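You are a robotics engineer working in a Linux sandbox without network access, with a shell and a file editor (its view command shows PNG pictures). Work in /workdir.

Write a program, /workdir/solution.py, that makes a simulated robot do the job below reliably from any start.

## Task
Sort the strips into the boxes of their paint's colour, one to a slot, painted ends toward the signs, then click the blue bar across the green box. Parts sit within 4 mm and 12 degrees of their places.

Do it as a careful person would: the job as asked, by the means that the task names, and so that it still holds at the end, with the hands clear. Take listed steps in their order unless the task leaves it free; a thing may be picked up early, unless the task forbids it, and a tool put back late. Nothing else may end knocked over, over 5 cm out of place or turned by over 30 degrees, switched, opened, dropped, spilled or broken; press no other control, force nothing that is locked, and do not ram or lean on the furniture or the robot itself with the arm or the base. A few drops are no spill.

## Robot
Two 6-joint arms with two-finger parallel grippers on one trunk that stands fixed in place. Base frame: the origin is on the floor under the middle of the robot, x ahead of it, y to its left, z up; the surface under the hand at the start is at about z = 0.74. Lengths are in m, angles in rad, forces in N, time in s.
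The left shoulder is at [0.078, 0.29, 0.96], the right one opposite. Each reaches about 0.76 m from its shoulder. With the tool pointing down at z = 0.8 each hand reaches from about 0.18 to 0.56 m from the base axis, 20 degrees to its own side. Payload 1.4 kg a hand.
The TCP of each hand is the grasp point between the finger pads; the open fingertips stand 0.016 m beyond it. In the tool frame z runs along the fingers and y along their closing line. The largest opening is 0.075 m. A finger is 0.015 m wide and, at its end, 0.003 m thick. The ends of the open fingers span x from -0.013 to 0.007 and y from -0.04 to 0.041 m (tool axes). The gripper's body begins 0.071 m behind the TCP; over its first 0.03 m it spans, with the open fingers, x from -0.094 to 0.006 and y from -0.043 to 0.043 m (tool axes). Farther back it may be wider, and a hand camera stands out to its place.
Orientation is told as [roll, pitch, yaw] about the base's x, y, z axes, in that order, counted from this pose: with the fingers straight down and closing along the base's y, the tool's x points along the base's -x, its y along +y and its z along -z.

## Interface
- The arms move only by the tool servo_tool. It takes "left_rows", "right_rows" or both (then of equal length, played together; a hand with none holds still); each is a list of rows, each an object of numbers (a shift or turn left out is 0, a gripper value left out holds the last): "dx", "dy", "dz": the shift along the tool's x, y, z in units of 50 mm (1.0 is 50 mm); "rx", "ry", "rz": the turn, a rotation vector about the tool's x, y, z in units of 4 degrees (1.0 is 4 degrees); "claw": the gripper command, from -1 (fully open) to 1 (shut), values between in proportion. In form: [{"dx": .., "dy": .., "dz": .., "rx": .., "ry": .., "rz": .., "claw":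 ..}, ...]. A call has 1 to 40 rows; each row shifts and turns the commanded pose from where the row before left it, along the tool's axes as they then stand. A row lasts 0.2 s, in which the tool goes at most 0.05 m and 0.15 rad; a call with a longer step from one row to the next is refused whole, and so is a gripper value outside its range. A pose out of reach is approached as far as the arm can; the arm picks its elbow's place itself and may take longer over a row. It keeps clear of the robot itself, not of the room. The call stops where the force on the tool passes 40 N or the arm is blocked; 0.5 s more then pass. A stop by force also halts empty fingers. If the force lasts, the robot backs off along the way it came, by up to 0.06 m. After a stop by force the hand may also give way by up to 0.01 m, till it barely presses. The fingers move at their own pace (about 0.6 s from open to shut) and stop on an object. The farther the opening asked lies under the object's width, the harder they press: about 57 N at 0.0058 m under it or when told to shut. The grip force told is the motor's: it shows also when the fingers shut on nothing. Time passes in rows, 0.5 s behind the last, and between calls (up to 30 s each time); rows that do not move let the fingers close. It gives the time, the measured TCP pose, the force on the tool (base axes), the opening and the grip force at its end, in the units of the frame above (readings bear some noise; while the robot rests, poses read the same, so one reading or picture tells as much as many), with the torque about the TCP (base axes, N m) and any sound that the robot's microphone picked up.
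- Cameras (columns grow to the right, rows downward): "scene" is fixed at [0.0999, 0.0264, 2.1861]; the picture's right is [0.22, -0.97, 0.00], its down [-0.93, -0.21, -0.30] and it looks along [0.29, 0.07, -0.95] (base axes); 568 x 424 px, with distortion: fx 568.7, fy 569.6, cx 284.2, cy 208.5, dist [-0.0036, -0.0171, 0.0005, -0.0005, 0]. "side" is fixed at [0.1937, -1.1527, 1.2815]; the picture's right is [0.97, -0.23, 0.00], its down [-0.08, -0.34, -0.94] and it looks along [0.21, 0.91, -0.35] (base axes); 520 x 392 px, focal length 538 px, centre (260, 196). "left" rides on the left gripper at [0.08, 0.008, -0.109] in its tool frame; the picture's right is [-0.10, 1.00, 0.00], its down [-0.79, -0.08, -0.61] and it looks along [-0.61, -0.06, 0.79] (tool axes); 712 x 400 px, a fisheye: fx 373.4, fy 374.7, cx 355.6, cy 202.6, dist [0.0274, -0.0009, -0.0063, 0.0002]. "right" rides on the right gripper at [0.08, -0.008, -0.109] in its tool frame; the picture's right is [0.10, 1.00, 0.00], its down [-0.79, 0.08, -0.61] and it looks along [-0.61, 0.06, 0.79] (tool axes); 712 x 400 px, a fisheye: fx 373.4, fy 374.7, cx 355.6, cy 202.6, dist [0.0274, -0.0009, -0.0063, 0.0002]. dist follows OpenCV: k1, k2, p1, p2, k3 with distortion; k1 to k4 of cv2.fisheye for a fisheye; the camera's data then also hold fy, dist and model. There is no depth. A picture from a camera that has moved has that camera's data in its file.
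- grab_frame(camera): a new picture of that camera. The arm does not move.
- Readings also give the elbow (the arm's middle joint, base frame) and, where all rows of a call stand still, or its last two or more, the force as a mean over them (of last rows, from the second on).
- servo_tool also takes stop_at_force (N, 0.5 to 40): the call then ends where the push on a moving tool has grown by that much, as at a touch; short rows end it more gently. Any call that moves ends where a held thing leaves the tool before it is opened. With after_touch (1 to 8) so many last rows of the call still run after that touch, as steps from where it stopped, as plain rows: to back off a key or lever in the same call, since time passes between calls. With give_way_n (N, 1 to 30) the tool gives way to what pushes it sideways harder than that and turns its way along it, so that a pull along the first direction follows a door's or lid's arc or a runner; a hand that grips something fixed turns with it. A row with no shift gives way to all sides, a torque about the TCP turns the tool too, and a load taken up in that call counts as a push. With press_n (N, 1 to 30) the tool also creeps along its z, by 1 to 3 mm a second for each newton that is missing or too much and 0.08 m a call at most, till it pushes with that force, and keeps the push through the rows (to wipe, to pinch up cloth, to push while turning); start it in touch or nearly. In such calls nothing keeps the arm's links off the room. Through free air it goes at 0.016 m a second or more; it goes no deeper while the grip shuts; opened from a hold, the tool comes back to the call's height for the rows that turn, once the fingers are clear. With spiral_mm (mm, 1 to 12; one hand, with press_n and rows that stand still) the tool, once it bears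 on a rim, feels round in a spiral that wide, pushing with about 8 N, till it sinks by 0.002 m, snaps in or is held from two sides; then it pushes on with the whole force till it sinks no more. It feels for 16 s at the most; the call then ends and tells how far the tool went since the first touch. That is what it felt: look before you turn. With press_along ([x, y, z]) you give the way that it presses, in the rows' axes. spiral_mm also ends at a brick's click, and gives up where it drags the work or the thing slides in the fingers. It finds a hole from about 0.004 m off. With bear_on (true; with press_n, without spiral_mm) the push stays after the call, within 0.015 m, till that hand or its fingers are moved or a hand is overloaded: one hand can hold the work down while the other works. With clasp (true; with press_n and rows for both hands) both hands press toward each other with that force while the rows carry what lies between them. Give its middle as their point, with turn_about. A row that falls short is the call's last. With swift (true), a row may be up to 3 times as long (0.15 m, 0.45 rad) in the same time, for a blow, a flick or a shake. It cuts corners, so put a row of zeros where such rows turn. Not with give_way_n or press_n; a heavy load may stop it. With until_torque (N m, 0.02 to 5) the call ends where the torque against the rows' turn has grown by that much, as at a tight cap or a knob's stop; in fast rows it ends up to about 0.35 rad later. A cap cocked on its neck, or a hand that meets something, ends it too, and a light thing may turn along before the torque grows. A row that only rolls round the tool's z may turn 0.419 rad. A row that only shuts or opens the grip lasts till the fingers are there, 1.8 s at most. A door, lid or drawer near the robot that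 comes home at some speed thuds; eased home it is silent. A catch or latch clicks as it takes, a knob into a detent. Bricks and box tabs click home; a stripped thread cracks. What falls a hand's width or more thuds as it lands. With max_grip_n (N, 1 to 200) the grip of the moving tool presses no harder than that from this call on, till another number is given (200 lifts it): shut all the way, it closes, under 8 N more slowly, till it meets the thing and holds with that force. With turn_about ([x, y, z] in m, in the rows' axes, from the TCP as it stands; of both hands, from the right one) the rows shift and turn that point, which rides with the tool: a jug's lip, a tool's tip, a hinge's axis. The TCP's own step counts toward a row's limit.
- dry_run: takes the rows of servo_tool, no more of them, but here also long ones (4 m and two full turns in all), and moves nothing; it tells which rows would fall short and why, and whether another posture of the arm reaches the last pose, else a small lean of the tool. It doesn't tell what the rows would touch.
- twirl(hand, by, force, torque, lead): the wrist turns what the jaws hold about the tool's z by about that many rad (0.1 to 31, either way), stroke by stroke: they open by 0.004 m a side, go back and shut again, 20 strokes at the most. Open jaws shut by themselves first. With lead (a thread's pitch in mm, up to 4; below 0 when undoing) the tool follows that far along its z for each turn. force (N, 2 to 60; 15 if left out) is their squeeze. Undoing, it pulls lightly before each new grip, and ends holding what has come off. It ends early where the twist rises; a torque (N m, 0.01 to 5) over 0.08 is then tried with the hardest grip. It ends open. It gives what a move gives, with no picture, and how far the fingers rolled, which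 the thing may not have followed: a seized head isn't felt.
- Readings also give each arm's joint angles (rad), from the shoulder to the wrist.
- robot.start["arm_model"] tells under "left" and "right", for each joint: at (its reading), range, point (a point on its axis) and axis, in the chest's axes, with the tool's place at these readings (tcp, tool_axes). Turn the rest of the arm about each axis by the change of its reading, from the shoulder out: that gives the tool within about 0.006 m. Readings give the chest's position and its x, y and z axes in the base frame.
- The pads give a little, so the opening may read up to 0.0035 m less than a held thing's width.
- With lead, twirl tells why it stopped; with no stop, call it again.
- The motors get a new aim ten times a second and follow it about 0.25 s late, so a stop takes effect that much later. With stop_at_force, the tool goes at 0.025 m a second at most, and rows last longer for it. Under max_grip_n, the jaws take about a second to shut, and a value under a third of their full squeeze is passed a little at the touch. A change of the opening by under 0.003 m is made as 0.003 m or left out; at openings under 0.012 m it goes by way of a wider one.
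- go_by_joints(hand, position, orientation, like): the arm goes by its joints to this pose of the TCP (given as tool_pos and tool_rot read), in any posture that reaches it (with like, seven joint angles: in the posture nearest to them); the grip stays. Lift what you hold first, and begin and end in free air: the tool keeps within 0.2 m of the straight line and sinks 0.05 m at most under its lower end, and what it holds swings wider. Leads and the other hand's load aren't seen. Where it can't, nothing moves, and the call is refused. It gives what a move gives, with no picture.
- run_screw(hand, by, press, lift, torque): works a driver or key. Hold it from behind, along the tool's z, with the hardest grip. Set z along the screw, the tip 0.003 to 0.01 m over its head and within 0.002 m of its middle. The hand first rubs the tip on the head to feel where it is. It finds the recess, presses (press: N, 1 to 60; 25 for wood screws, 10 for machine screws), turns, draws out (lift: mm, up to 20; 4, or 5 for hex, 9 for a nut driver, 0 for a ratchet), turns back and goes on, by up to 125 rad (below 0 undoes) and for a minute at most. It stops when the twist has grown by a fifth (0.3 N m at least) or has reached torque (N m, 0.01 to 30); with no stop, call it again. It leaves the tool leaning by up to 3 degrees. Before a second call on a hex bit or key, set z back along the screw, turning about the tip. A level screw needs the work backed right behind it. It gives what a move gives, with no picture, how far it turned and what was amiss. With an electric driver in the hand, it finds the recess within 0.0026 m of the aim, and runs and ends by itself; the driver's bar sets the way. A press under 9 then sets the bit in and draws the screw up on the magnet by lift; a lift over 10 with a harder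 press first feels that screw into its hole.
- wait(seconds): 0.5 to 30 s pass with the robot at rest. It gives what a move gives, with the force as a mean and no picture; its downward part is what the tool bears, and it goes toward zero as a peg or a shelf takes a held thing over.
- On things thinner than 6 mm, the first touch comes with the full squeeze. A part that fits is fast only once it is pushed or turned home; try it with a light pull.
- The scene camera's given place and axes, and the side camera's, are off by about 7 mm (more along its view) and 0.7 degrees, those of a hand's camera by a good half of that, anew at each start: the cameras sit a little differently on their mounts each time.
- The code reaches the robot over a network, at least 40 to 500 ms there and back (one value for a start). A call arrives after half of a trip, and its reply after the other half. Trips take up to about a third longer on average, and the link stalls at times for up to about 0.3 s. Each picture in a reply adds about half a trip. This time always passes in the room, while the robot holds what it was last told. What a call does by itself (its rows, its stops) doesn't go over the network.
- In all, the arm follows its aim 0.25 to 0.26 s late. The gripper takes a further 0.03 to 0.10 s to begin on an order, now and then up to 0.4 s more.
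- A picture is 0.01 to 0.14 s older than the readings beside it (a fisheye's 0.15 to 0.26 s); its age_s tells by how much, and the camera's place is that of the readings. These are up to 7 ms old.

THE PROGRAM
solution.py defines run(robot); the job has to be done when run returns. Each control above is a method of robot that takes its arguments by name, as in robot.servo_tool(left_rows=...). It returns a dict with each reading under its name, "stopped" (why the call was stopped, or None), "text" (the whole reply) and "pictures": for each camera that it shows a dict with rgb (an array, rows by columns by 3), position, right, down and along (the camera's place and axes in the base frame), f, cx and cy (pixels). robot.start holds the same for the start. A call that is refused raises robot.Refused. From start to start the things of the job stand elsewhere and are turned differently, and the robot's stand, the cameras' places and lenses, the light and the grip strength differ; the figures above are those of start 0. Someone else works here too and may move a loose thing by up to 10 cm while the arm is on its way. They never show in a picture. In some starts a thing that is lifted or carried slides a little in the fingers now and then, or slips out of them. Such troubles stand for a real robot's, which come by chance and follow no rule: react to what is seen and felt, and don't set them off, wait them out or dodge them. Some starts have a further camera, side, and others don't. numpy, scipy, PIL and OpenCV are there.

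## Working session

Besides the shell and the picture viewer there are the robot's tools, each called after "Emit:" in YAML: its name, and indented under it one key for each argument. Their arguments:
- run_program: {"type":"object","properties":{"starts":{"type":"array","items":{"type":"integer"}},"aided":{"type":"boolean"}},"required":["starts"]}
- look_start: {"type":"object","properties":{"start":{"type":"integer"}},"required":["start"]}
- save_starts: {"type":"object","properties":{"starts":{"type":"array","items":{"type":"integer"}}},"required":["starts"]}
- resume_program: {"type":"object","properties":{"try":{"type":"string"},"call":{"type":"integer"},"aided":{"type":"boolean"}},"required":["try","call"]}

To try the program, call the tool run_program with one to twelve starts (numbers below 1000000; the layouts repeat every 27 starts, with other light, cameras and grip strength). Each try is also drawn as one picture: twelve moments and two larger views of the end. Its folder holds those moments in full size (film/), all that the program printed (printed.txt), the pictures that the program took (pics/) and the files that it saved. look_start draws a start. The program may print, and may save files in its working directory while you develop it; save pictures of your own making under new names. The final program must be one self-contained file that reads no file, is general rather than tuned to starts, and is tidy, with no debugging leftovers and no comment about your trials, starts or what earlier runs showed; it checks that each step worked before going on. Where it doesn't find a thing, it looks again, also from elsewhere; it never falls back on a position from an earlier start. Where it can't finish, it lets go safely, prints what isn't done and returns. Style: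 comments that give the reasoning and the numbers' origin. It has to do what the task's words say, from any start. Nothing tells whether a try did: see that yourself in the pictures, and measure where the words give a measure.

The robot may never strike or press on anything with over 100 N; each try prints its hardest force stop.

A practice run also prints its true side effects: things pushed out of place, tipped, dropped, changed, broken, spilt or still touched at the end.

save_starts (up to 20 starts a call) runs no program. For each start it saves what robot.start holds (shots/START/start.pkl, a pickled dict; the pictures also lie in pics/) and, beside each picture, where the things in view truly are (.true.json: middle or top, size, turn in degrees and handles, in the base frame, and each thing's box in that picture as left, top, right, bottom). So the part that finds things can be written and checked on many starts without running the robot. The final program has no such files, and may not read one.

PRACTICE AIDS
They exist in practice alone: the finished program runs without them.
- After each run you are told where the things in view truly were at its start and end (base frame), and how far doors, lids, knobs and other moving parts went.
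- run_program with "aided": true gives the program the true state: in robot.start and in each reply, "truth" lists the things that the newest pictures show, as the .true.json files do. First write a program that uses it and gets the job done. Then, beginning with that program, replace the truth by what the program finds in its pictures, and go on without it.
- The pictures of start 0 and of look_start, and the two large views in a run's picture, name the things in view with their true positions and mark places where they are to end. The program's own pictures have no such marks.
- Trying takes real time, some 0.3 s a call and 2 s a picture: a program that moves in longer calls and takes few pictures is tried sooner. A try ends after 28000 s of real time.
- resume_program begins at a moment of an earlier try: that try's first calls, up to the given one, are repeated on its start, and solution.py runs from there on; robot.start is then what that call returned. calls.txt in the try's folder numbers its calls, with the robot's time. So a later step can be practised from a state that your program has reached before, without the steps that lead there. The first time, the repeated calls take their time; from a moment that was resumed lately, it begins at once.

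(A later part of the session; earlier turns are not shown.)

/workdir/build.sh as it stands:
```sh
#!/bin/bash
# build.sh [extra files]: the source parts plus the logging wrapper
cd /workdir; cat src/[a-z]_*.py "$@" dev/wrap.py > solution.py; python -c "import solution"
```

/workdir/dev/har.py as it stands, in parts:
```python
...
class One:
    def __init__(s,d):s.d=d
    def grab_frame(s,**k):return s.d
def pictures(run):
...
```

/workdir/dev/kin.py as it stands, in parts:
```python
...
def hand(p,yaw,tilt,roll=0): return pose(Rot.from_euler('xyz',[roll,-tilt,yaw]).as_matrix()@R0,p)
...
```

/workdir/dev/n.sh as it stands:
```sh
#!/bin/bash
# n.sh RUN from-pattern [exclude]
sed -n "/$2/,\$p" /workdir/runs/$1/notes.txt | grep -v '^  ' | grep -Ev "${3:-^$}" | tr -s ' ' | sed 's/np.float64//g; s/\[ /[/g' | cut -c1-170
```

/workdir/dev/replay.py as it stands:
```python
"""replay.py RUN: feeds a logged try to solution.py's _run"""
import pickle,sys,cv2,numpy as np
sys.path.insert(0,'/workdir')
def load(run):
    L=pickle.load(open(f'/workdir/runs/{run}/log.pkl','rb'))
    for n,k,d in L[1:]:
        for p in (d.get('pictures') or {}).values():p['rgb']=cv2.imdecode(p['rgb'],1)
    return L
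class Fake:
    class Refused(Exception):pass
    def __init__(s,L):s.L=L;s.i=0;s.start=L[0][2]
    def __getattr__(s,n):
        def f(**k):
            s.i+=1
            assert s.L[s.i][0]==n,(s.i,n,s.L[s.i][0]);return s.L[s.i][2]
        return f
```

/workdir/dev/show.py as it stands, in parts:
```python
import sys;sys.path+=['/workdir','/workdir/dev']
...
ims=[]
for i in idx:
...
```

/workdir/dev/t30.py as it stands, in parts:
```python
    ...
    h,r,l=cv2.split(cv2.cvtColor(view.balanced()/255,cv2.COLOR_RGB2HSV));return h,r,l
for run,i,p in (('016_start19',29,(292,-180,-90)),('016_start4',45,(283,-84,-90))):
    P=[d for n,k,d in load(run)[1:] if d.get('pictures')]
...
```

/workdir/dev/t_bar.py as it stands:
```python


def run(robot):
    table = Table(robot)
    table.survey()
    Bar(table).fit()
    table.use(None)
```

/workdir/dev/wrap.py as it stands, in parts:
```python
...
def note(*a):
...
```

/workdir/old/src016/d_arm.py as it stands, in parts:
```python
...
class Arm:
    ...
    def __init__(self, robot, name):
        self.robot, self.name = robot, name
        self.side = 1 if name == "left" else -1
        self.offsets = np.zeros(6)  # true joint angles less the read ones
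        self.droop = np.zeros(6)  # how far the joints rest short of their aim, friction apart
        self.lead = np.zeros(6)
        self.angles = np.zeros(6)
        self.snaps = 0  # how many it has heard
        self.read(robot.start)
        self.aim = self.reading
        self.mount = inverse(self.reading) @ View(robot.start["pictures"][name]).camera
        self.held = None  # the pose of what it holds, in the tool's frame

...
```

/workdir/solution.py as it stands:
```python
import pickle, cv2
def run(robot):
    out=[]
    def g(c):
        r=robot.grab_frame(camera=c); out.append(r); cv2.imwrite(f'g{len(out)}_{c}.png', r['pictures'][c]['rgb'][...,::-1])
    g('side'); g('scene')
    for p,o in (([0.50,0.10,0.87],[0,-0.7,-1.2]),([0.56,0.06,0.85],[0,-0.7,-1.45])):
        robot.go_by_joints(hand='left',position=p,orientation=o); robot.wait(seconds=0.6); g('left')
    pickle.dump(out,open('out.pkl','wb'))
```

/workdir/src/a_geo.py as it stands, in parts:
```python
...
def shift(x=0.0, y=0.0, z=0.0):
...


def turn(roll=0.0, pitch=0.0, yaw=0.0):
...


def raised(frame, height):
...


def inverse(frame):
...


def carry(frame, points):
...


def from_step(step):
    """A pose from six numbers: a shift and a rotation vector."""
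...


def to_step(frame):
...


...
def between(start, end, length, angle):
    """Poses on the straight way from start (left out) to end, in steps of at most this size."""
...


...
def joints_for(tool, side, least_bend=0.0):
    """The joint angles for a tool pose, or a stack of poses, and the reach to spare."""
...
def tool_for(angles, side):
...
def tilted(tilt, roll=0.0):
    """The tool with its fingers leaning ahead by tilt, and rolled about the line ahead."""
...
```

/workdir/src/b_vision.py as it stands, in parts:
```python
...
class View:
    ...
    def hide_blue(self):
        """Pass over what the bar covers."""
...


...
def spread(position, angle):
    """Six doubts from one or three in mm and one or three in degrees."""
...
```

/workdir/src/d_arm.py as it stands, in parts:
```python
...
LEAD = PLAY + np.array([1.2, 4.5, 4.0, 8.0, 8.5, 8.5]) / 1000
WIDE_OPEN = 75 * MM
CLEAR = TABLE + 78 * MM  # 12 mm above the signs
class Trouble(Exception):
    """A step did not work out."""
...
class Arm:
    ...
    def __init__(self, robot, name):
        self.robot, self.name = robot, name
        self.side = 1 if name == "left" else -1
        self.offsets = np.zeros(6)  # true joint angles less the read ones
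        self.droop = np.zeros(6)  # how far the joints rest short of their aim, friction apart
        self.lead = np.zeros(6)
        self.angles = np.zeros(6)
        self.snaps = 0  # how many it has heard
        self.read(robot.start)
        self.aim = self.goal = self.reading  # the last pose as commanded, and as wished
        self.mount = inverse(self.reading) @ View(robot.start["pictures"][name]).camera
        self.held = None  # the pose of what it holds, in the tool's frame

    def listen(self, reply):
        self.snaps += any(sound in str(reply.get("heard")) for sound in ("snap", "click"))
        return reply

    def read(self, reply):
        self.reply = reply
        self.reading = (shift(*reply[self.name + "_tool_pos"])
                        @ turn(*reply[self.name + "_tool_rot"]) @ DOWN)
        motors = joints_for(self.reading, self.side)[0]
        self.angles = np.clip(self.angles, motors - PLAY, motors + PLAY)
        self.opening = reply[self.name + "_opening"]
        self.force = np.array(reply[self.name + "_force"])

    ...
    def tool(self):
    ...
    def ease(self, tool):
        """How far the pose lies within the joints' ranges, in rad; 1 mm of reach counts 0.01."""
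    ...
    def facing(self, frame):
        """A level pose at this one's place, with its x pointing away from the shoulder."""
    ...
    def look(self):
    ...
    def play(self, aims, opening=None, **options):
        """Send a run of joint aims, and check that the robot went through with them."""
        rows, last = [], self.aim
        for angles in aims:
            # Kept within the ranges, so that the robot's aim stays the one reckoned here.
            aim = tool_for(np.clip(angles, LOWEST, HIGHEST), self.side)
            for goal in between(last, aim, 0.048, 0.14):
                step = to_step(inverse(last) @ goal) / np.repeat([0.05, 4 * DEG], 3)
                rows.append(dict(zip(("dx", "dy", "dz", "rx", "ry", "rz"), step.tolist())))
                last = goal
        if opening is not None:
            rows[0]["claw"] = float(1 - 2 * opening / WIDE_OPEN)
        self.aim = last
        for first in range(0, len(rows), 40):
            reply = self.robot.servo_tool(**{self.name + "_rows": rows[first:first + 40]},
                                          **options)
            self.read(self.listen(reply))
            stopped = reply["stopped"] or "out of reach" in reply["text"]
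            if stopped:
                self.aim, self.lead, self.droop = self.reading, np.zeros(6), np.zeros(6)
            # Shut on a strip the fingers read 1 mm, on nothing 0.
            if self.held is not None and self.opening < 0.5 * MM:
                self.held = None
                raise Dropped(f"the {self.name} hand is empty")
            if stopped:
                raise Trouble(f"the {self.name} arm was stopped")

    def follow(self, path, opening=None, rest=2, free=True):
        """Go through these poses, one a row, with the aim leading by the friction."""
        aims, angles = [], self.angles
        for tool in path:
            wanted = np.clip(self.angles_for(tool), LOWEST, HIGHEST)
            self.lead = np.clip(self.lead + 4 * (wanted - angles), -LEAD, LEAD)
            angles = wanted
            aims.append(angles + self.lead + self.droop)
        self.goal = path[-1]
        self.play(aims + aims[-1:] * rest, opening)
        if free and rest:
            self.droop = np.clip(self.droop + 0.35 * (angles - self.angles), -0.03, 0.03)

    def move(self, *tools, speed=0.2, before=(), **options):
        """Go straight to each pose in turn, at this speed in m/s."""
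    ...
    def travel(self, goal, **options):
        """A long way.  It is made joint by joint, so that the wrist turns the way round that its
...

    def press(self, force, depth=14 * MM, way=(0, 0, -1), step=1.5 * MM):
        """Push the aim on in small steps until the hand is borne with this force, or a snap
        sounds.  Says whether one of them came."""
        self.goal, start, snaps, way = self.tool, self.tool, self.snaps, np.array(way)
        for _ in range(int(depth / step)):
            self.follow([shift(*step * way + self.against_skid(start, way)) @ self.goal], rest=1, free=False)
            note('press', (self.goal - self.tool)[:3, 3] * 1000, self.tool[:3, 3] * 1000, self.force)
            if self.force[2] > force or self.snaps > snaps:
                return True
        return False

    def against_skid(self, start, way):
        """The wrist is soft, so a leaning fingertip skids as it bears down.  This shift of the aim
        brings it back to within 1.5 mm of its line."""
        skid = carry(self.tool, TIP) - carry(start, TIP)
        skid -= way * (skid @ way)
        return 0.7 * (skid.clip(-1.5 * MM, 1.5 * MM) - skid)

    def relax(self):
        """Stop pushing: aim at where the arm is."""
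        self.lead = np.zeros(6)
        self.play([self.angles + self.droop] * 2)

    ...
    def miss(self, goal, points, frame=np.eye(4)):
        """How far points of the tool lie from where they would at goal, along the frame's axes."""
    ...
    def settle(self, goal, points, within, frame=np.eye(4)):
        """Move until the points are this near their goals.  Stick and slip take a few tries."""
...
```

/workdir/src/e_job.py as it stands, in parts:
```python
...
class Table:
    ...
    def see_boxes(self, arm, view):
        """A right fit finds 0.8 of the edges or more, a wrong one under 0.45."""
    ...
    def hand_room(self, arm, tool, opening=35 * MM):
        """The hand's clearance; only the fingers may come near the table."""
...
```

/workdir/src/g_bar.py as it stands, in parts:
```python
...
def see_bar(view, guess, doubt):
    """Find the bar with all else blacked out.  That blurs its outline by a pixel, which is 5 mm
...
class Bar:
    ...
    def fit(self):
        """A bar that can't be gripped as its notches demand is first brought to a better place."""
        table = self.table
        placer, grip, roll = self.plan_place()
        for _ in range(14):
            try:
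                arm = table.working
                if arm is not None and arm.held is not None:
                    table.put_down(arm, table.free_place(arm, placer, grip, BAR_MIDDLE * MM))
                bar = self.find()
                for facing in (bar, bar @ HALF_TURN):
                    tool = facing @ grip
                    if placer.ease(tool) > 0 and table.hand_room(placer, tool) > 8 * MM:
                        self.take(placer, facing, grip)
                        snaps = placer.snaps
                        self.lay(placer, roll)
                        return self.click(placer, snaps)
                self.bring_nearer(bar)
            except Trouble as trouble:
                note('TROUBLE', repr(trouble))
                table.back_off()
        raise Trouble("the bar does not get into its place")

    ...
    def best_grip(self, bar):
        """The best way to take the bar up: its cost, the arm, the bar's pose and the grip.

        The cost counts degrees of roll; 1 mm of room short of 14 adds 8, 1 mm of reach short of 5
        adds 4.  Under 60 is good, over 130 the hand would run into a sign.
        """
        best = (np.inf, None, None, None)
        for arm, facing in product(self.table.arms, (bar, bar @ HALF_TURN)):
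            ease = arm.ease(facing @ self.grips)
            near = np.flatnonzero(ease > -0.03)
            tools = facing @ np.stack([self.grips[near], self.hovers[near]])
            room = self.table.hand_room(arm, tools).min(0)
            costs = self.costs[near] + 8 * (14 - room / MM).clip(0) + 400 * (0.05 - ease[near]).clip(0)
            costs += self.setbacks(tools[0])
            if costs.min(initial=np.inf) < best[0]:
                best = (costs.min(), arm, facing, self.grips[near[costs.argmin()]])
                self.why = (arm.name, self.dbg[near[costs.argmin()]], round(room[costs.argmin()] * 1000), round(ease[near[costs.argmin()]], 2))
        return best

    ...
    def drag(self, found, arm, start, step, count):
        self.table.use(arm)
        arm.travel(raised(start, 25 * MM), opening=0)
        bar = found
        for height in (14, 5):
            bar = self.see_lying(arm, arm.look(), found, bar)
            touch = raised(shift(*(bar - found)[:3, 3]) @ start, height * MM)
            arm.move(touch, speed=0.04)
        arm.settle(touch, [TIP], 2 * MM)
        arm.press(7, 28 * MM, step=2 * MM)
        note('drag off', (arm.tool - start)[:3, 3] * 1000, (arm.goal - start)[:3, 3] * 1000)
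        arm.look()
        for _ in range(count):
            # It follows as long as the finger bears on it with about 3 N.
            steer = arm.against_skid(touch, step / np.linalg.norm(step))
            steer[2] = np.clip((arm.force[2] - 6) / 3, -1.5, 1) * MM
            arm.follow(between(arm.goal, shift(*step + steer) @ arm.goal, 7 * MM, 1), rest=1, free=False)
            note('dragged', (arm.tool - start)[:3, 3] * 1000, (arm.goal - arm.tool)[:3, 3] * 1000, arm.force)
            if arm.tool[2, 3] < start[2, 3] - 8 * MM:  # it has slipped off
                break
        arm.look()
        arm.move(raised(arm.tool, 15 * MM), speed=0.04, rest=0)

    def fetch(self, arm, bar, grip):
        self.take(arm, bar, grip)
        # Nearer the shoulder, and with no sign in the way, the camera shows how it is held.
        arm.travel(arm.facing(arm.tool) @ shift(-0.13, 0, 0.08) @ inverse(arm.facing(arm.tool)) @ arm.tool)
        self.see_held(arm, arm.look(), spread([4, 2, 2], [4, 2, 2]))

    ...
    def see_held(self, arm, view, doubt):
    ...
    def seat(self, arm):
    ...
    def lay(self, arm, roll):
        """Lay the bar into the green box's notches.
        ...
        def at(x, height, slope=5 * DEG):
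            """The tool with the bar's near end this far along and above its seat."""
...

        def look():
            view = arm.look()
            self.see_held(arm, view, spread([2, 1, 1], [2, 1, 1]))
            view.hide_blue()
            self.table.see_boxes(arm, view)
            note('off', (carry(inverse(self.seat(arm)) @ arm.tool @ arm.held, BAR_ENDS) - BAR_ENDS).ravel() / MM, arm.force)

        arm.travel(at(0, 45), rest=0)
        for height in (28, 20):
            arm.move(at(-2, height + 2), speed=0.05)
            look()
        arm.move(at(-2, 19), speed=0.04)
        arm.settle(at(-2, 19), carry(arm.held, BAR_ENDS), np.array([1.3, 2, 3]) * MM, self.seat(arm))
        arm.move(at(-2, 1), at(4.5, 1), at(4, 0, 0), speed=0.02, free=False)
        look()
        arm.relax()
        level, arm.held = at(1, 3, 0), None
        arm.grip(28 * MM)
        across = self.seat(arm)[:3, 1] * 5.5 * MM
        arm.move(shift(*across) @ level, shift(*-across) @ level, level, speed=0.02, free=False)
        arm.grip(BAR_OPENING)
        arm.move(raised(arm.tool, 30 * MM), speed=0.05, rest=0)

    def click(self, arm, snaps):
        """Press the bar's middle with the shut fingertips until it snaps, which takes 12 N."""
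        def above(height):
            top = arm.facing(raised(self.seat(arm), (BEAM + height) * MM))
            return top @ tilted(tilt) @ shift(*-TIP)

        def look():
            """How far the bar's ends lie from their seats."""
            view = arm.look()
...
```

View /workdir/v/a.png

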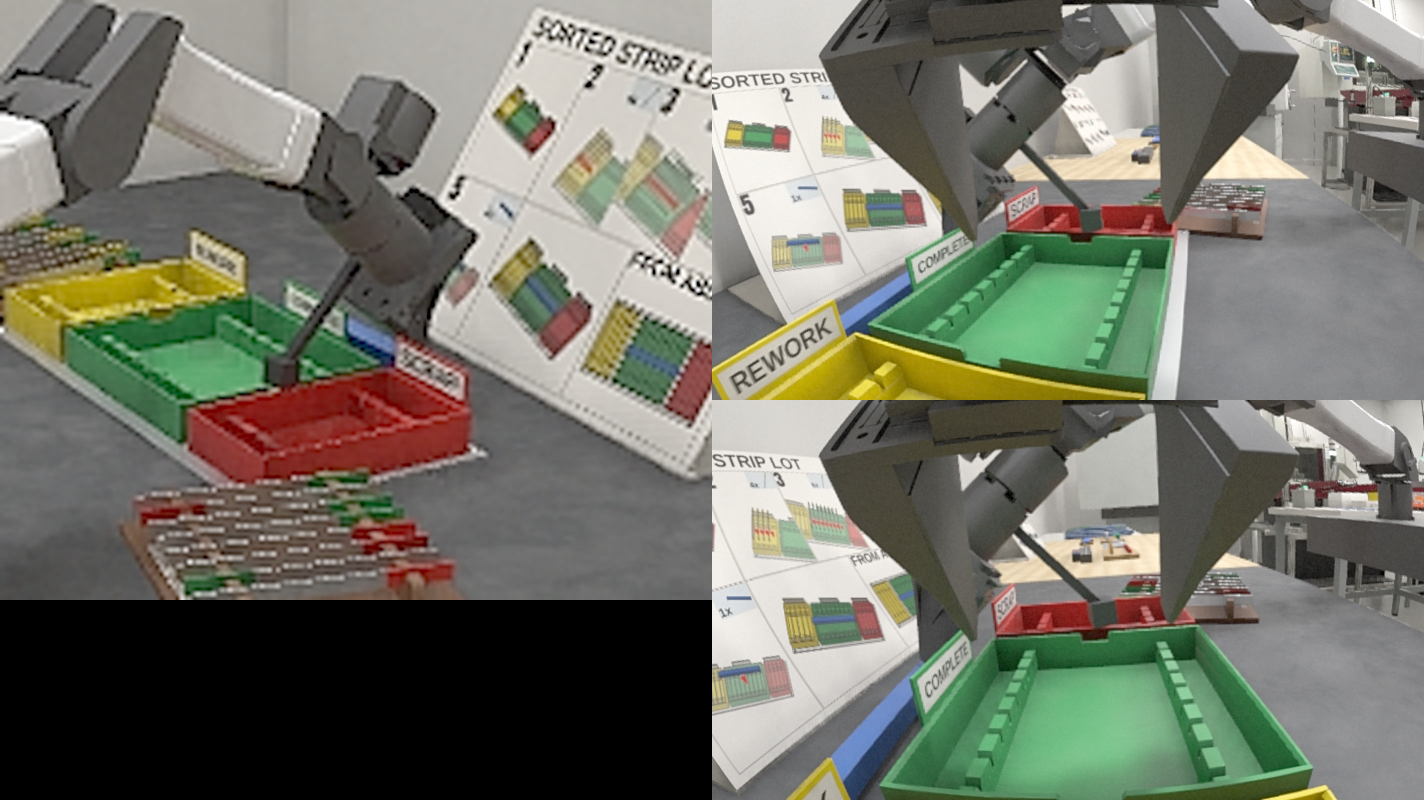

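```bash
cd /workdir; ./build.sh dev/t_bar.py; cd dev; cat > t31.py <<'E'
from har import *
import sys
def jac(q,side):
    T=tool_for(q,side);J=[]
    for i in range(6):
        d=np.zeros(6);d[i]=1e-5;T2=tool_for(q+d,side)
        J.append(np.r_[(T2-T)[:3,3],Rotation.from_matrix(T2[:3,:3]@T[:3,:3].T).as_rotvec()]/1e-5)
    return np.array(J)
for run in ('019_start10','019_start1','017_start18','016_start19','018_start12'):
    L=load(run);aim={};X=[];Y=[]
    rd=lambda d,n:shift(*d[n+'_tool_pos'])@turn(*d[n+'_tool_rot'])@DOWN
    for n in('left','right'):aim[n]=rd(L[0][2],n)
    for nm,kw,d in L[1:]:
        if nm!='servo_tool':continue
        for n,side in(('left',1),('right',-1)):
            if n+'_rows' in kw:
                for r in kw[n+'_rows']:
                    aim[n]=aim[n]@from_step(np.array([r[k] for k in('dx','dy','dz','rx','ry','rz')])*np.repeat([.05,4*DEG],3))
                if d['stopped']:aim[n]=rd(d,n);continue
                q=joints_for(rd(d,n),side)[0];qa=joints_for(aim[n],side)[0]
                if len(kw[n+'_rows'])<6 and q[2]>.6:
                    X.append(qa-q);Y.append(-jac(q,side)@np.r_[d[n+'_force'],d[n+'_moment']])
    X=np.array(X);Y=np.array(Y)
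    print(run,len(X))
    for i in range(6):
        p=np.polyfit(Y[:,i],X[:,i],1);print('  ',i,'K',round(1/p[0],1),'off',round(p[1]*1000,1),'range',np.round([Y[:,i].min(),Y[:,i].max()],2),'res mrad',round(np.std(X[:,i]-np.polyval(p,Y[:,i]))*1000,1))
E
python t31.py
```

```text
019_start10 40
   0 K 358.2 off -0.8 range [-16.37   4.14] res mrad 2.2
   1 K 380.8 off 3.1 range [-1.13  6.38] res mrad 9.4
   2 K 394.0 off -5.9 range [-0.72  4.29] res mrad 11.7
   3 K 31.3 off 23.7 range [-0.32  1.7 ] res mrad 22.9
   4 K 16.8 off -14.1 range [-2.55  0.6 ] res mrad 12.3
   5 K 12.6 off 15.6 range [-0.07  1.12] res mrad 9.7
019_start1 94
   0 K 823.0 off 0.5 range [-1.24  0.81] res mrad 1.6
   1 K 425.6 off 2.4 range [-1.22 12.33] res mrad 4.6
   2 K 519.9 off 2.0 range [-1.59  5.87] res mrad 6.7
   3 K 36.7 off 0.1 range [-1.49  1.53] res mrad 22.5
   4 K 21.5 off 1.6 range [-0.25  0.79] res mrad 9.2
   5 K 18.0 off -0.2 range [-0.3   0.22] res mrad 7.6
017_start18 27
   0 K 830.6 off 0.6 range [-1.81  0.42] res mrad 1.4
   1 K 371.0 off 2.4 range [-1.19 13.  ] res mrad 3.8
   2 K 1377.0 off -3.6 range [-0.96  6.4 ] res mrad 7.5
   3 K -232.6 off -7.4 range [-0.71  1.26] res mrad 14.2
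   4 K 28.5 off -1.5 range [-0.2   0.55] res mrad 8.6
   5 K 47.8 off -4.0 range [-0.24  0.23] res mrad 5.6
016_start19 43
   0 K 1345.6 off 1.0 range [-0.75  0.88] res mrad 1.4
   1 K 389.8 off -0.1 range [-1.34 10.93] res mrad 4.8
   2 K 396.3 off 1.6 range [-1.5  5.1] res mrad 4.6
   3 K 157.2 off -0.6 range [-1.17  1.17] res mrad 15.6
   4 K 70.3 off -1.1 range [-0.37  0.4 ] res mrad 10.3
   5 K 19.8 off -4.1 range [-0.21  0.21] res mrad 5.8
018_start12 37
   0 K 1518.1 off 0.1 range [-0.38  0.59] res mrad 2.0
   1 K 279.5 off -1.2 range [-1.28  4.64] res mrad 3.8
   2 K 999.9 off 0.4 range [-1.26  2.95] res mrad 3.1
   3 K 183.5 off 3.0 range [-1.05  0.75] res mrad 14.1
   4 K 67.3 off -2.2 range [-0.33  0.17] res mrad 6.5
   5 K 11.0 off -0.6 range [-0.09  0.12] res mrad 5.6
```

```bash
cd /workdir/dev; cat >> t31.py <<'E'
    if run in('019_start10','019_start1','016_start19'):
        k=np.flatnonzero(abs(Y[:,1])>3)
        for i in k[-9:]:print(np.round(X[i]*1000),np.round(Y[i],2))
E
python t31.py | grep -v K
```

```text
019_start10 40
[ 2.  3.  8. 60. -9. -2.] [0.28 4.01 3.22 1.67 0.06 0.02]
[ 1. 13.  5. 70. -7.  6.] [-0.18  4.68  2.18  0.53 -0.2   0.08]
[ -5.   9.  11.  78. -15.  32.] [-0.95  3.2   2.67  1.14 -0.09  0.21]
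[  1.  -3.  25.  53. -11.  10.] [0.44 4.06 3.13 1.58 0.11 0.14]
[  2.   8.  20.  69. -12.  10.] [-0.56  4.11  1.97  0.56 -0.39  0.15]
[  4.  30. -11.  45.   1.  28.] [ 1.63  3.73  1.34  0.08  0.37 -0.05]
[ -8.   3.   6.  73. -44.  35.] [-1.91  3.85  3.38  1.6  -0.11  0.25]
[  7.  34. -21.  98.  11.  10.] [4.14 6.38 4.29 1.7  0.6  0.06]
[ -3.  17. -12.  57. -14.  46.] [-0.45  3.27  2.8   1.46 -0.06  0.3 ]
019_start1 94
[ 2. 16. -2. -6.  5.  3.] [0.81 5.59 3.49 0.76 0.2  0.01]
[  1.   8.  13. -32.   5.   2.] [0.08 3.86 2.09 0.18 0.01 0.01]
[  0.  14.  15. -27.   4.   1.] [-0.48  6.84  3.52  0.16 -0.21  0.07]
[  0.  17.  17. -32.   3.   0.] [ 0.29  6.49  3.28  0.08  0.06 -0.04]
[ -0.  19.  19. -36.   3.  -0.] [0.1  8.82 4.51 0.16 0.02 0.04]
[ -0.  22.  20. -40.   2.  -1.] [ 0.3   9.8   5.02  0.21  0.06 -0.03]
[  1.  27.  13. -34.   1.  -2.] [-0.02  9.73  4.18 -0.58 -0.03  0.01]
[  1.  28.  17. -42.   1.  -3.] [ 0.   10.16  4.47 -0.53 -0.1   0.01]
[  2.  31.  18. -46.  -1.  -5.] [ 0.13 12.33  5.87 -0.17 -0.05  0.03]
017_start18 27
016_start19 43
[  0.  11.   4.   6.   8. -10.] [ 0.73  3.43  0.89 -0.35  0.4  -0.16]
[  0.  13.   6. -15.   8. -10.] [ 0.44  3.97  1.11 -0.46  0.27 -0.14]
[  3.  14.  11. -17.  -5.  -8.] [ 0.26  7.16  4.22  0.99  0.08 -0.1 ]
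[  1.  22.   6. -17.   2.  -8.] [ 0.3   6.76  2.3  -1.02  0.11 -0.04]
[ -0.  21.  14. -26.   7.  -7.] [-0.38  8.32  3.22 -0.81 -0.12  0.04]
[ -1.  24.  15. -30.   7.  -7.] [-0.39  9.26  3.99 -0.44 -0.06 -0.01]
[ -1.  24.  17. -36.   8.  -7.] [-0.13 10.93  5.1  -0.05 -0.05  0.02]
018_start12 37
```

```bash
cd /workdir; python - <<'E'
p='src/d_arm.py';s=open(p).read()
a=s.index('    def press');b=s.index('    def relax')
s=s[:a]+'''    def press(self, force, depth=14 * MM, way=(0, 0, -1), step=1.5 * MM):
        """Push the aim on in small steps until the hand is borne with this force, or a snap
        sounds.  Says whether one of them came."""
        start, snaps = self.tool, self.snaps
        for gone in np.arange(step, depth, step):
            goal = shift(*np.multiply(way, gone)) @ start
            self.follow([goal], rest=1, free=False)
            note('press', (goal[2, 3] - self.tool[2, 3]) * 1000, self.tool[:3, 3] * 1000, self.force)
            if self.force[2] > force or self.snaps > snaps:
                return True
        return False

    def bearing(self, force):
        """How far the joints' aims must lead for the fingertip to bear down with this force.
        Aiming lower instead would bend the soft wrist, and tilt the hand."""
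        heights = [carry(tool_for(self.angles + change, self.side), TIP)[2]
                   for change in np.r_[np.zeros((1, 6)), 1e-4 * np.eye(6)]]
        return force * (heights[0] - np.array(heights[1:])) / 1e-4 / STIFFNESS

'''+s[b:]
s=s.replace('''        self.aim = self.goal = self.reading  # the last pose as commanded, and as wished
''','''        self.aim = self.reading
''').replace('''        self.goal = path[-1]
''','')
s=s.replace("def follow(self, path, opening=None, rest=2, free=True):","def follow(self, path, opening=None, rest=2, free=True, bearing=0):")
s=s.replace("aims.append(angles + self.lead + self.droop)","aims.append(angles + self.lead + self.droop + bearing)")
s=s.replace('''WIDE_OPEN = 75''','''STIFFNESS = np.array([400, 400, 280, 14, 14, 14])  # N m per rad, from readings under load
WIDE_OPEN = 75''')
open(p,'w').write(s)

p='src/g_bar.py';s=open(p).read()
a=s.index('        arm.settle(touch');b=s.index('    def fetch')
s=s[:a]+'''        arm.settle(touch, [TIP], 2 * MM)
        # The bar follows a finger that bears on it with 2 N.
        touch, bearing = raised(touch, -6 * MM), arm.bearing(3.5)
        arm.move(touch, speed=0.02, free=False, rest=0)
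        arm.follow([touch], rest=3, free=False, bearing=bearing)
        note('drag off', to_step(inverse(start) @ arm.tool) * 1000, (arm.tool - start)[:3, 3] * 1000, arm.force)
        arm.look()
        for _ in range(count):
            last, touch = touch, shift(*step) @ touch
            arm.follow(between(last, touch, 7 * MM, 1), rest=1, free=False, bearing=bearing)
            note('dragged', to_step(inverse(touch) @ arm.tool)[3:] * 1000, (arm.tool - touch)[:3, 3] * 1000, arm.force)
            if (abs(arm.miss(touch, [TIP])) > np.array([15, 15, 8]) * MM).any():  # caught, or slid off
                break
        arm.look()
        arm.relax()
        arm.move(raised(arm.tool, 15 * MM), speed=0.04, rest=0)

'''+s[b:]
open(p,'w').write(s)
E
./build.sh dev/t_bar.py; dev/n.sh 019_start1 'place plan' '\] (boxes|flat|press|TEXT|scene|spot)' | sed -n '38,56p'
```

```text
[37 265] shut 21.3 26.9
[38 275] bar 0.89 0.8 [0.49 -0.29 -0.42 -30.35 -5.15 -0.14] [560.83 152.28 818.53]
[38 275] off [-1.25 -0.6 27.78 -2.03 0.07 45.58] [-0.3 -1. -0.5]
[39 277] bar 0.9 0.88 [0.47 0.08 -0.03 -10.74 3.46 -0.8 ] [560.41 152.27 809.38]
[39 277] off [-0.99 -0.83 18.91 -1.74 -1.11 36.35] [6.3 -1.8 -1.2]
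[40 284] bar 0.88 0.8 [-1.52 0.25 -0.49 4.32 38.41 -0.29] [561.79 146.23 784.43]
[40 284] off [4.13 0.55 6.08 4.03 0.77 -0.2 ] [-5.6 1.2 1.6]
[41 300] bar 0.97 1.0 [3.41 0.12 2.55 7.01 15.67 -13.02] [561.05 145.57 784.07]
[41 300] lies [3.43 1.44 4.15 3.39 -1.21 0.94]
[41 300] TROUBLE Trouble('the bar does not lie in its notches')
[42 306] bar 0.9 0.92 [-2.24 1.03 -0.01 0. 0. -14.93] [560.04 143.73 785.79]
[42 306] plan 110.96 ('left', array([30, 20, 0]), 1, (0.17))
[43 314] bar 0.99 0.96 [-2.27 1.04 -2.09 -0. 19.18 11.22] [561.04 146.02 783.7 ]
[43 314] at 20.0 [1.73 0.72 1.29 1.41 1.23 2.13]
[44 316] bar 0.93 0.99 [-1.78 0.76 -1.75 -0. 19.06 9.86] [560.77 145.52 784.05]
[44 316] at 0 [0.44 0.42 1.63 0.51 0.39 1.43]
[44 319] shut 21.5 28.3
[45 327] bar 0.98 0.97 [0.03 -0.07 -0.08 -20.48 5.62 -3.15] [438.73 178.51 880.16]
[45 327] free place [340.93 28.65] -90.0 0.9
```

Emit:
run_program:
  starts: [10]

```text
start 10: the program ran to its end; ended at 337 s after 216 calls; force stops 0; side effects: none; picture: runs/021_start10/film.png
truly, at the start (base frame, m): yellow-tipped strip middle [0.528, 0.414, 0.766], turned -79.0 degrees; green-tipped strip middle [0.532, 0.392, 0.766], turned -79.0 degrees; green-tipped strip middle [0.537, 0.371, 0.766], turned 101.0 degrees; yellow-tipped strip middle [0.541, 0.349, 0.766], turned -79.0 degrees; green-tipped strip middle [0.545, 0.327, 0.766], turned -79.0 degrees; yellow-tipped strip middle [0.549, 0.306, 0.766], turned 101.0 degrees; yellow-tipped strip middle [0.553, 0.284, 0.766], turned -79.0 degrees; green-tipped strip middle [0.557, 0.263, 0.766], turned -79.0 degrees; green-tipped strip middle [0.45, -0.247, 0.766], turned -104.0 degrees; red-tipped strip middle [0.445, -0.269, 0.766], turned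 76.0 degrees; green-tipped strip middle [0.439, -0.29, 0.766], turned -104.0 degrees; green-tipped strip middle [0.434, -0.311, 0.766], turned -104.0 degrees; red-tipped strip middle [0.429, -0.333, 0.766], turned -104.0 degrees; red-tipped strip middle [0.424, -0.354, 0.766], turned -104.0 degrees; green-tipped strip middle [0.419, -0.375, 0.766], turned 76.0 degrees; red-tipped strip middle [0.414, -0.397, 0.766], turned -104.0 degrees
truly, at the end (base frame, m): yellow-tipped strip middle [0.528, 0.414, 0.766], turned -79.0 degrees; green-tipped strip middle [0.532, 0.392, 0.766], turned -79.0 degrees; green-tipped strip middle [0.537, 0.371, 0.766], turned 101.0 degrees; yellow-tipped strip middle [0.541, 0.349, 0.766], turned -79.0 degrees; green-tipped strip middle [0.545, 0.327, 0.766], turned -79.0 degrees; yellow-tipped strip middle [0.549, 0.306, 0.766], turned 101.0 degrees; yellow-tipped strip middle [0.553, 0.284, 0.766], turned -79.0 degrees; green-tipped strip middle [0.557, 0.263, 0.766], turned -79.0 degrees; green-tipped strip middle [0.45, -0.247, 0.766], turned -104.0 degrees; red-tipped strip middle [0.445, -0.269, 0.766], turned 76.0 degrees; green-tipped strip middle [0.439, -0.29, 0.766], turned -104.0 degrees; green-tipped strip middle [0.434, -0.311, 0.766], turned -104.0 degrees; red-tipped strip middle [0.429, -0.333, 0.766], turned -104.0 degrees; red-tipped strip middle [0.424, -0.354, 0.766], turned -104.0 degrees; green-tipped strip middle [0.419, -0.375, 0.766], turned 76.0 degrees; red-tipped strip middle [0.414, -0.397, 0.766], turned -104.0 degrees
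```

```bash
cd /workdir; dev/n.sh 021_start10 'place plan' '\] (boxes|flat|press|TEXT|scene|spot|at|off)' | head -60
```

```text
[16 69] place plan right 40 36 0 0.17
[17 74] bar 0.8 0.84 [-0.64 2.3 -0.01 0. 0. 5.18] [696.7 -19.64 755.99]
[17 74] plan 195.42 ('right', array([80, 20, -33]), -5, (0.05))
[17 74] drag plan 57.64 47.92 [0. -20. 0.] ('right', (-80.0), 10, 10, 48, array([0.66, 0.21, -0.72]), array([-0.74, 0.04, -0.67]))
[19 93] drag off [-0.64 -0.64 1.88 0.97 -11.13 1.83] [1.79 -0.25 -1.04] [3. 1. 6.3]
[20 95] dragged [-18.87 -0.31 9.49] [0.94 5.46 1.84] [4.9 2.6 1.9]
[20 96] dragged [-23.53 -4.24 6.61] [0.5 5.81 1.27] [1.8 1.3 2.6]
[20 98] dragged [-23.73 -7.26 10.11] [0.63 6.93 1.42] [6.3 2.7 3.4]
[20 99] dragged [-16.93 -1.77 5.41] [-0.06 6.44 1.59] [5.5 3.5 2.5]
[20 100] dragged [-20.99 -6.44 7.84] [0.54 4.82 1.7 ] [5.6 2.1 2.8]
[20 102] dragged [-25.53 -1.52 6.3 ] [-0.77 6.08 1.19] [4.4 3. 1.9]
[20 103] dragged [-20.1 12.65 6.08] [-4.4 4.66 1.21] [-4.3 -0.4 2.6]
[20 104] dragged [-22.43 3.52 5.61] [-1.48 5.09 1.46] [2.2 1.3 5.4]
[20 106] dragged [-24.15 1.04 10.1 ] [-0.18 5.83 1.4 ] [-3.1 1.8 3.8]
[20 107] dragged [-23.01 -2.72 9.55] [-0.49 5.09 1.27] [-5.3 2.2 4.2]
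[22 114] bar 0.83 0.9 [0.2 1.61 -0.01 0. 0. 15.62] [697.4 -207.74 755.99]
[22 114] plan 37.75 ('right', array([70, 26, -27]), 18, (0.07))
[23 121] bar 0.86 0.91 [-0.79 -5.72 -1.11 -0. -10.06 6.54] [703.11 -208.64 754.88]
[24 122] bar 0.89 0.9 [1.96 -4.66 -1.3 0. -10.84 10.7 ] [702.1 -205.88 754.7 ]
[25 124] bar 0.86 0.89 [2.33 -5.33 -0.19 -0. -11.27 13.03] [702.78 -205.51 755.81]
[26 125] bar 0.86 0.9 [1.49 -4.79 -1.32 0. -8.71 10.3 ] [702.22 -206.34 754.67]
[27 127] bar 0.87 0.85 [3.03 -5.06 -2.2 0. -8.37 10.64] [702.52 -204.81 753.79]
[28 131] bar 0.84 0.85 [3.43 -5.73 -3.38 0. -10.15 10.48] [703.19 -204.43 752.61]
[28 132] shut 26.1 50.3
[29 139] bar 0.74 0.89 [-0.15 0.41 -0.64 -16.74 -1.61 5.11] [578.78 -209.97 848.93]
[29 139] free place [336.34 129.22] 90.0 0.84
[29 156] stands [3.56 -3.9 -1.76 -12.65 -9.61 -4.22] [-2.1 -0.5 1.9]
[30 165] bar 0.77 0.98 [-0.01 -0.38 -0. -0. 0. 7.03] [342.38 127.99 756. ]
[31 172] bar 0.91 1.0 [2.86 1.2 0.57 -0. -10.65 8.17] [341.15 130.84 756.57]
[32 173] bar 0.87 0.88 [3.55 1.08 0.16 0.01 -12.8 6.13] [341.27 131.54 756.16]
[32 175] shut 21.5 24.7
[33 182] bar 0.98 0.93 [1.34 0.14 -0.53 7.6 -2.14 2.29] [556.75 -23.59 818.44]
[34 183] bar 0.96 0.97 [-0.01 0.02 0.02 6.96 -0.14 0.24] [558.49 -27.96 812.44]
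[35 189] bar 0.85 0.85 [-1.18 0.05 0.53 8.52 2.17 1.35] [557.6 -21.68 782.99]
[36 201] bar 0.95 0.97 [0.18 -0.76 0.83 -10.83 -1.83 1.54] [561.99 -19.7 784.84]
[36 201] lies [0.18 -0.92 0.64 0.18 -0.61 1.02]
[36 219] SOUND heard snap
[37 221] TROUBLE Trouble('the boxes are not seen')
[38 226] bar 0.84 0.84 [-0.92 1.92 0.01 -0. -0. 10.04] [556.05 -25.86 785.81]
[38 226] plan 126.05 ('left', array([45, 39, 0]), 0, (0.06))
[39 234] bar 0.98 0.99 [-4.17 1.13 -3.63 -0. -15.92 6.25] [557.28 -21.72 782.17]
[40 235] bar 0.94 0.96 [-2.43 -0.96 -4.83 -0. -17.08 -0.03] [555.15 -23.4 780.97]
[40 237] shut 21.5 24.4
[40 240] SOUND heard pop
[41 244] bar 0.9 0.93 [0.65 0.01 1.84 6.71 1.12 4.15] [446.61 35.99 877.66]
[41 244] free place [336.54 274.06] 60.0 0.3
[41 259] stands [-0.84 -0.86 -2.4 -2.05 -0.98 -1.69] [-0.2 -0.8 1. ]
[42 269] bar 0.68 0.91 [-4.35 -0.18 -0. 0. 0. 13.97] [336.98 271.14 756. ]
[43 278] bar 0.91 0.95 [1.56 2.91 2.53 0.01 -9.96 -6.61] [335.21 273.92 758.52]
[44 279] bar 0.97 0.98 [2.1 4.5 2.23 0.01 -11.38 -4.39] [334.09 275.17 758.23]
[45 281] bar 0.95 1.0 [2.26 4.29 2.66 -0. -11.78 -7.43] [334.34 275.21 758.65]
[46 282] bar 0.82 0.87 [2.51 4.13 2.42 0. -13.59 -6.26] [334.6 275.35 758.42]
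[46 284] shut 21.2 18.9
[47 292] bar 0.98 0.97 [1.75 0.16 -1.5 5.57 -0.32 2.02] [560.17 -21.97 817.19]
[48 294] bar 0.96 0.97 [0.1 0.07 -0.05 5.53 -0.04 0.58] [558.37 -25.14 812.41]
[49 299] bar 0.86 0.96 [-0.71 -0.03 0.45 3.84 -0.81 -0.08] [558.25 -20.66 784.46]
[50 311] bar 0.95 0.96 [0.23 -0.07 0.77 -12.2 -3.47 -0.21] [560.55 -19.93 785.15]
[50 311] lies [0.23 -0.05 0.42 0.22 -0.09 1.13]
[50 329] SOUND heard snap
[51 332] bar 0.95 0.97 [-0.23 -0.18 -0.18 -20.42 -10.02 1.72] [570.81 -14.51 797.48]
```

```bash
cd /workdir; grep -E '^\[(36|37|50|51) ' runs/021_start10/notes.txt | grep -v press | tr -s ' ' | cut -c1-200; grep -E '^\[36 ' runs/021_start10/notes.txt | grep press | tail -3;  python dev/show.py 021_start10 36,37,50,51 2 0.8
```

```text
[36 201] boxes 0.85 [ 3.96 3.72 2.51 6.99 -7.25 -2.44]
[36 201] bar 0.95 0.97 [ 0.18 -0.76 0.83 -10.83 -1.83 1.54] [561.99 -19.7 784.84]
[36 201] lies [ 0.18 -0.92 0.64 0.18 -0.61 1.02]
[36 219] SOUND heard snap
[36 219] TEXT ['heard: snap']
[37 221] boxes 0.24 [ -7.6 3.15 -13.19 31.88 -24.59 -2.82]
[37 221] boxes 0.22 [-10.11 3.69 -8.73 30.11 11.66 -4.56]
[37 221] TROUBLE Trouble('the boxes are not seen')
[50 311] boxes 0.85 [ 3.13 3.01 2.68 3.94 -7.45 -0.28]
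[50 311] bar 0.95 0.96 [ 0.23 -0.07 0.77 -12.2 -3.47 -0.21] [560.55 -19.93 785.15]
[50 311] lies [ 0.23 -0.05 0.42 0.22 -0.09 1.13]
[50 329] SOUND heard snap
[50 329] TEXT ['heard: snap']
[51 332] boxes 0.62 [ 10.77 6.72 13.2 14.55 -18.9 -0.11]
[51 332] bar 0.95 0.97 [ -0.23 -0.18 -0.18 -20.42 -10.02 1.72] [570.81 -14.51 797.48]
[51 332] lies [-0.22 -0.36 -1.21 -0.23 0.01 0.84]
[36 216] press -12.87 [562.58 -19.09 805.18] [-3.1 -1.7 16.4]
[36 218] press -14.14 [562.32 -18.63 804.45] [-2.6 -2.2 20.8]
[36 219] press -13.93 [561.32 -19.19 802.24] [-3.1 -1.2 22. ]
```

View /workdir/v/a.png

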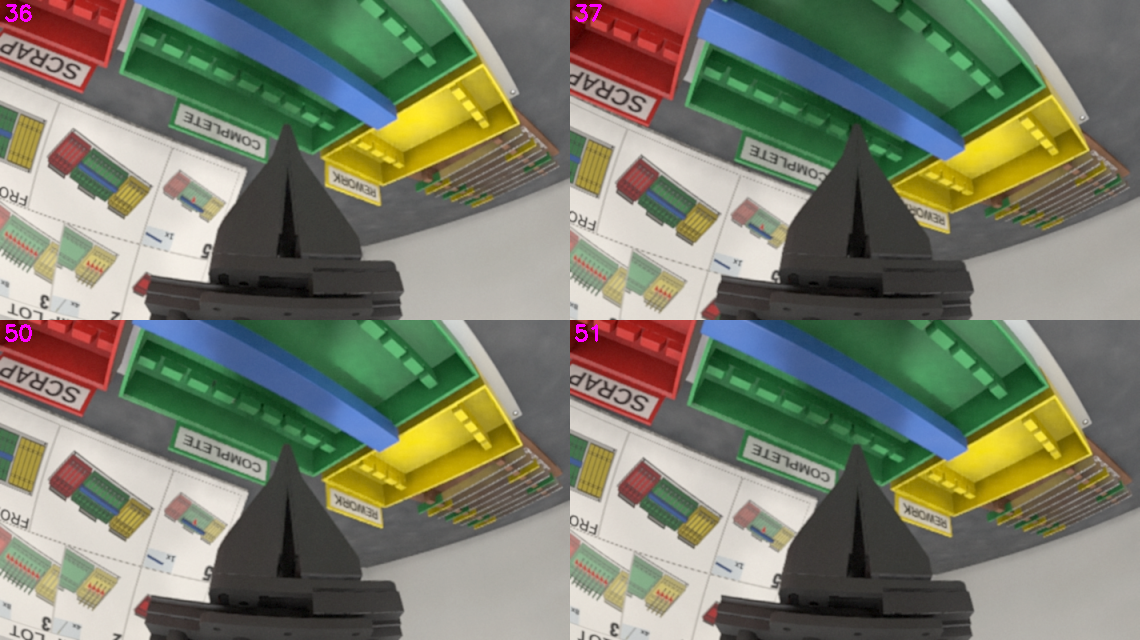

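```bash
cd /workdir/dev; cat > t32.py <<'E'
from har import *
import glob,os
for run in sorted(os.listdir('../runs'))[-22:]:
    if not os.path.exists(f'../runs/{run}/log.pkl'):continue
    L=load(run);k=0;out=[]
    for i,(nm,kw,d) in enumerate(L[1:],1):
        if nm=='grab_frame':
            k+=1;c=kw['camera']
            if c in('left','right'):
                p=L[i-1][2]
                if c+'_tool_pos' not in d: print(list(d)); break
                e=np.linalg.norm(np.subtract(d[c+'_tool_pos'],p[c+'_tool_pos']))*1000
                if e>.5 or (run=='021_start10' and k in(36,37,50,51)):out.append((k,round(e,1),round(d['time']-p['time'],2),d['pictures'][c].get('age_s'),np.round(np.array(p[c+'_tool_pos'])*1000).tolist(),round(p['time']-L[i-2][2]['time'],2),len(L[i-1][1].get(c+'_rows',[]))))
    print(run,k,out)
E
python t32.py
```

```text
['stopped', 'text', 'taken', 'pictures']
014_start0 2 []
['stopped', 'text', 'taken', 'pictures']
014_start10 2 []
['stopped', 'text', 'taken', 'pictures']
014_start19 2 []
['stopped', 'text', 'taken', 'pictures']
014_start23 2 []
['stopped', 'text', 'taken', 'pictures']
014_start3 2 []
['stopped', 'text', 'taken', 'pictures']
014_start5 2 []
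['stopped', 'text', 'taken', 'pictures']
015_start0 2 []
['stopped', 'text', 'taken', 'pictures']
015_start10 2 []
['stopped', 'text', 'taken', 'pictures']
015_start19 2 []
['stopped', 'text', 'taken', 'pictures']
015_start23 2 []
['stopped', 'text', 'taken', 'pictures']
015_start5 2 []
['stopped', 'text', 'taken', 'pictures']
016_start19 2 []
['stopped', 'text', 'taken', 'pictures']
016_start4 2 []
['stopped', 'text', 'taken', 'pictures']
017_start1 2 []
['stopped', 'text', 'taken', 'pictures']
017_start10 2 []
['stopped', 'text', 'taken', 'pictures']
017_start18 2 []
['stopped', 'text', 'taken', 'pictures']
017_start4 2 []
['stopped', 'text', 'taken', 'pictures']
018_start12 2 []
['stopped', 'text', 'taken', 'pictures']
019_start1 2 []
['stopped', 'text', 'taken', 'pictures']
019_start10 2 []
['stopped', 'text', 'taken', 'pictures']
021_start10 2 []
```

```bash
cd /workdir/dev; cat > t32.py <<'E'
from har import *
run='021_start10'
L=load(run);k=0
for i,(nm,kw,d) in enumerate(L[1:],1):
    if nm=='grab_frame':
        k+=1
        if k in(36,37,50,51):
            c=kw['camera'];p=L[i-1][2];pic=d['pictures'][c]
            rd=shift(*p[c+'_tool_pos'])@turn(*p[c+'_tool_rot'])@DOWN
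            print(k,d['text'][:200],d['taken'],{a:b for a,b in pic.items() if a not in('rgb','dist','right','down','along','f','fy','cx','cy')})
            print('  ',np.round(carry(inverse(rd),pic['position'])*1000,1),p['time'],L[i-2][2]['time'],len(L[i-1][1][c+'_rows']),p[c+'_tool_pos'],p[c+'_tool_rot'],p[c+'_joint angles'],p[c+'_force'])
            print('  ',[round(np.linalg.norm([r['dx'],r['dy'],r['dz']])*50,1) for r in L[i-1][1][c+'_rows']][-12:])
E
python t32.py
```

```text
36 taken  {'position': array([ 0.4567, -0.077 ,  0.9323]), 'model': 'fisheye', 'age_s': 0.182}
   [  80.7   -8.5 -109.8] 200.6 196.4 18 [0.5553, -0.0074, 0.8684] [0.065, -0.443, 0.485] [0.517, 1.168, 0.0, 0.483, 1.047, 1.52, 0.028] [-1.3, -2.8, -1.3]
   [np.float64(4.1), np.float64(4.6), np.float64(5.0), np.float64(5.4), np.float64(5.8), np.float64(6.1), np.float64(6.5), np.float64(6.8), np.float64(0.0), np.float64(0.0), np.float64(0.0), np.float64(0.0)]
37 taken  {'position': array([ 0.4606, -0.0749,  0.9357]), 'model': 'fisheye', 'age_s': 0.175}
   [  80.6   -8.6 -109.8] 221.3 219.5 6 [0.561, -0.0062, 0.8738] [0.059, -0.461, 0.476] [0.517, 1.208, 0.0, 0.386, 1.087, 1.529, 0.037] [-3.7, -1.2, 0.0]
   [np.float64(23.8), np.float64(9.5), np.float64(15.8), np.float64(15.4), np.float64(0.0), np.float64(0.0)]
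50 taken  {'position': array([ 0.4553, -0.0754,  0.9303]), 'model': 'fisheye', 'age_s': 0.186}
   [  80.5   -8.6 -109.8] 311.1 306.9 18 [0.5544, -0.007, 0.8661] [0.061, -0.442, 0.477] [0.52, 1.154, 0.0, 0.517, 1.026, 1.529, 0.038] [5.4, 2.7, 0.3]
   [np.float64(3.9), np.float64(4.3), np.float64(4.7), np.float64(5.1), np.float64(5.5), np.float64(5.8), np.float64(6.1), np.float64(6.4), np.float64(0.0), np.float64(0.0), np.float64(0.0), np.float64(0.0)]
51 taken  {'position': array([ 0.4596, -0.074 ,  0.9348]), 'model': 'fisheye', 'age_s': 0.192}
   [  80.8   -8.7 -109.9] 331.5 329.7 6 [0.5603, -0.005, 0.8733] [0.059, -0.464, 0.476] [0.518, 1.18, 0.0, 0.443, 1.051, 1.531, 0.037] [-3.8, -2.0, -0.5]
   [np.float64(24.9), np.float64(9.5), np.float64(16.0), np.float64(15.6), np.float64(0.0), np.float64(0.0)]
```

```bash
cd /workdir; python - <<'E'
p='src/g_bar.py';s=open(p).read()
a=s.index('        def look():\n            view = arm.look()\n            self.see_held');b=s.index('        arm.relax()\n        level')
s=s[:a]+'''        def look():
            """How far the near end lies above its seat."""
            view = arm.look()
            self.see_held(arm, view, spread([2, 1, 1], [2, 1, 1]))
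            view.hide_blue()
            self.table.see_boxes(arm, view)
            note('off', (carry(inverse(self.seat(arm)) @ arm.tool @ arm.held, BAR_ENDS) - BAR_ENDS).ravel() / MM, arm.force)
            return carry(inverse(self.seat(arm)) @ arm.tool @ arm.held, BAR_ENDS[0])[2]

        arm.travel(at(0, 45), rest=0)
        arm.move(at(-3, 30), speed=0.05)
        look()
        for _ in range(3):
            arm.move(raised(arm.tool, max(0, (at(-3, 20) - arm.tool)[2, 3])), at(-3, 22), speed=0.05)
            look()
            arm.move(at(-3, 19), speed=0.04)
            arm.settle(at(-3, 19), carry(arm.held, BAR_ENDS), np.array([1.3, 2, 3]) * MM, self.seat(arm))
            arm.move(at(-3, 0), speed=0.02, free=False)
            if look() < 5 * MM:  # a leg that stands on the wall holds it 7 mm up
                break
        arm.move(at(4.5, 1), at(4, 0, 0), speed=0.02, free=False)
'''+s[b:]
a=s.index('    def click');
s=s[:a]+'''    def click(self, arm):
        """Press the bar's middle with the shut fingertips until it snaps, which takes 12 N."""
        def above(height):
            top = arm.facing(raised(self.seat(arm), (BEAM + height) * MM))
            return top @ tilted(tilt) @ shift(*-TIP)

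        for tilt in np.arange(20, 46, 2) * DEG:
            if arm.ease(above(0)) > 0.1:
                break
        for _ in range(3):
            if arm.sound == "snap":
                return
            arm.travel(above(60), opening=0, rest=4)
            view = arm.look()
            plain = copy(view)
            plain.blind = view.blind.copy()
            plain.hide_blue()
            self.table.see_boxes(arm, plain)
            bar, share = see_bar(view, self.seat(arm), spread([1.5, 2, 3], [3, 1.5, 0.7]))
            off = carry(inverse(self.seat(arm)) @ bar, BAR_ENDS) - BAR_ENDS
            note('lies', off.ravel() / MM)
            if share < 0.55 or abs(off).max() > 4 * MM:
                raise Trouble("the bar does not lie in its notches")
            arm.move(above(8), speed=0.05)
            arm.settle(above(6), [TIP], 2 * MM)
            arm.press(28, 34 * MM, step=2 * MM)
            arm.relax()
            arm.move(above(30), speed=0.05, rest=0)
        if arm.sound != "snap":
            raise Trouble("the bar does not snap in")
'''
s=s.replace('''                        snaps = placer.snaps
                        self.lay(placer, roll)
                        return self.click(placer, snaps)
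''','''                        placer.sound = None
                        self.lay(placer, roll)
                        return self.click(placer)
''')
s=s.replace('''            room = self.table.hand_room(arm, tools).min(0)
''','''            room = self.table.hand_room(arm, tools).min(0)
            room += bar[2, 3] - TABLE - BAR_MIDDLE * MM  # on a box, the fingers may dip into it
''')
open(p,'w').write(s)
p='src/d_arm.py';s=open(p).read()
s=s.replace('''        self.snaps = 0  # how many it has heard
''','''        self.sound = None  # the last one heard
''').replace('''        self.snaps += any(sound in str(reply.get("heard")) for sound in ("snap", "click"))
''','''        self.sound = reply.get("heard") or self.sound
''').replace("start, snaps = self.tool, self.snaps","start, sound = self.tool, self.sound").replace("self.snaps > snaps","self.sound != sound")
open(p,'w').write(s)
E
grep -h SOUND runs/*/notes.txt | cut -d']' -f2 | sort | uniq -c; cd dev; python - <<'E'
from har import *
for nm,kw,d in load('021_start10'):
    if d.get('heard'):print(nm,repr(d['heard']))
E
```

```text
      1  SOUND heard pop
     13  SOUND heard snap
servo_tool 'snap'
servo_tool 'pop'
servo_tool 'snap'
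```

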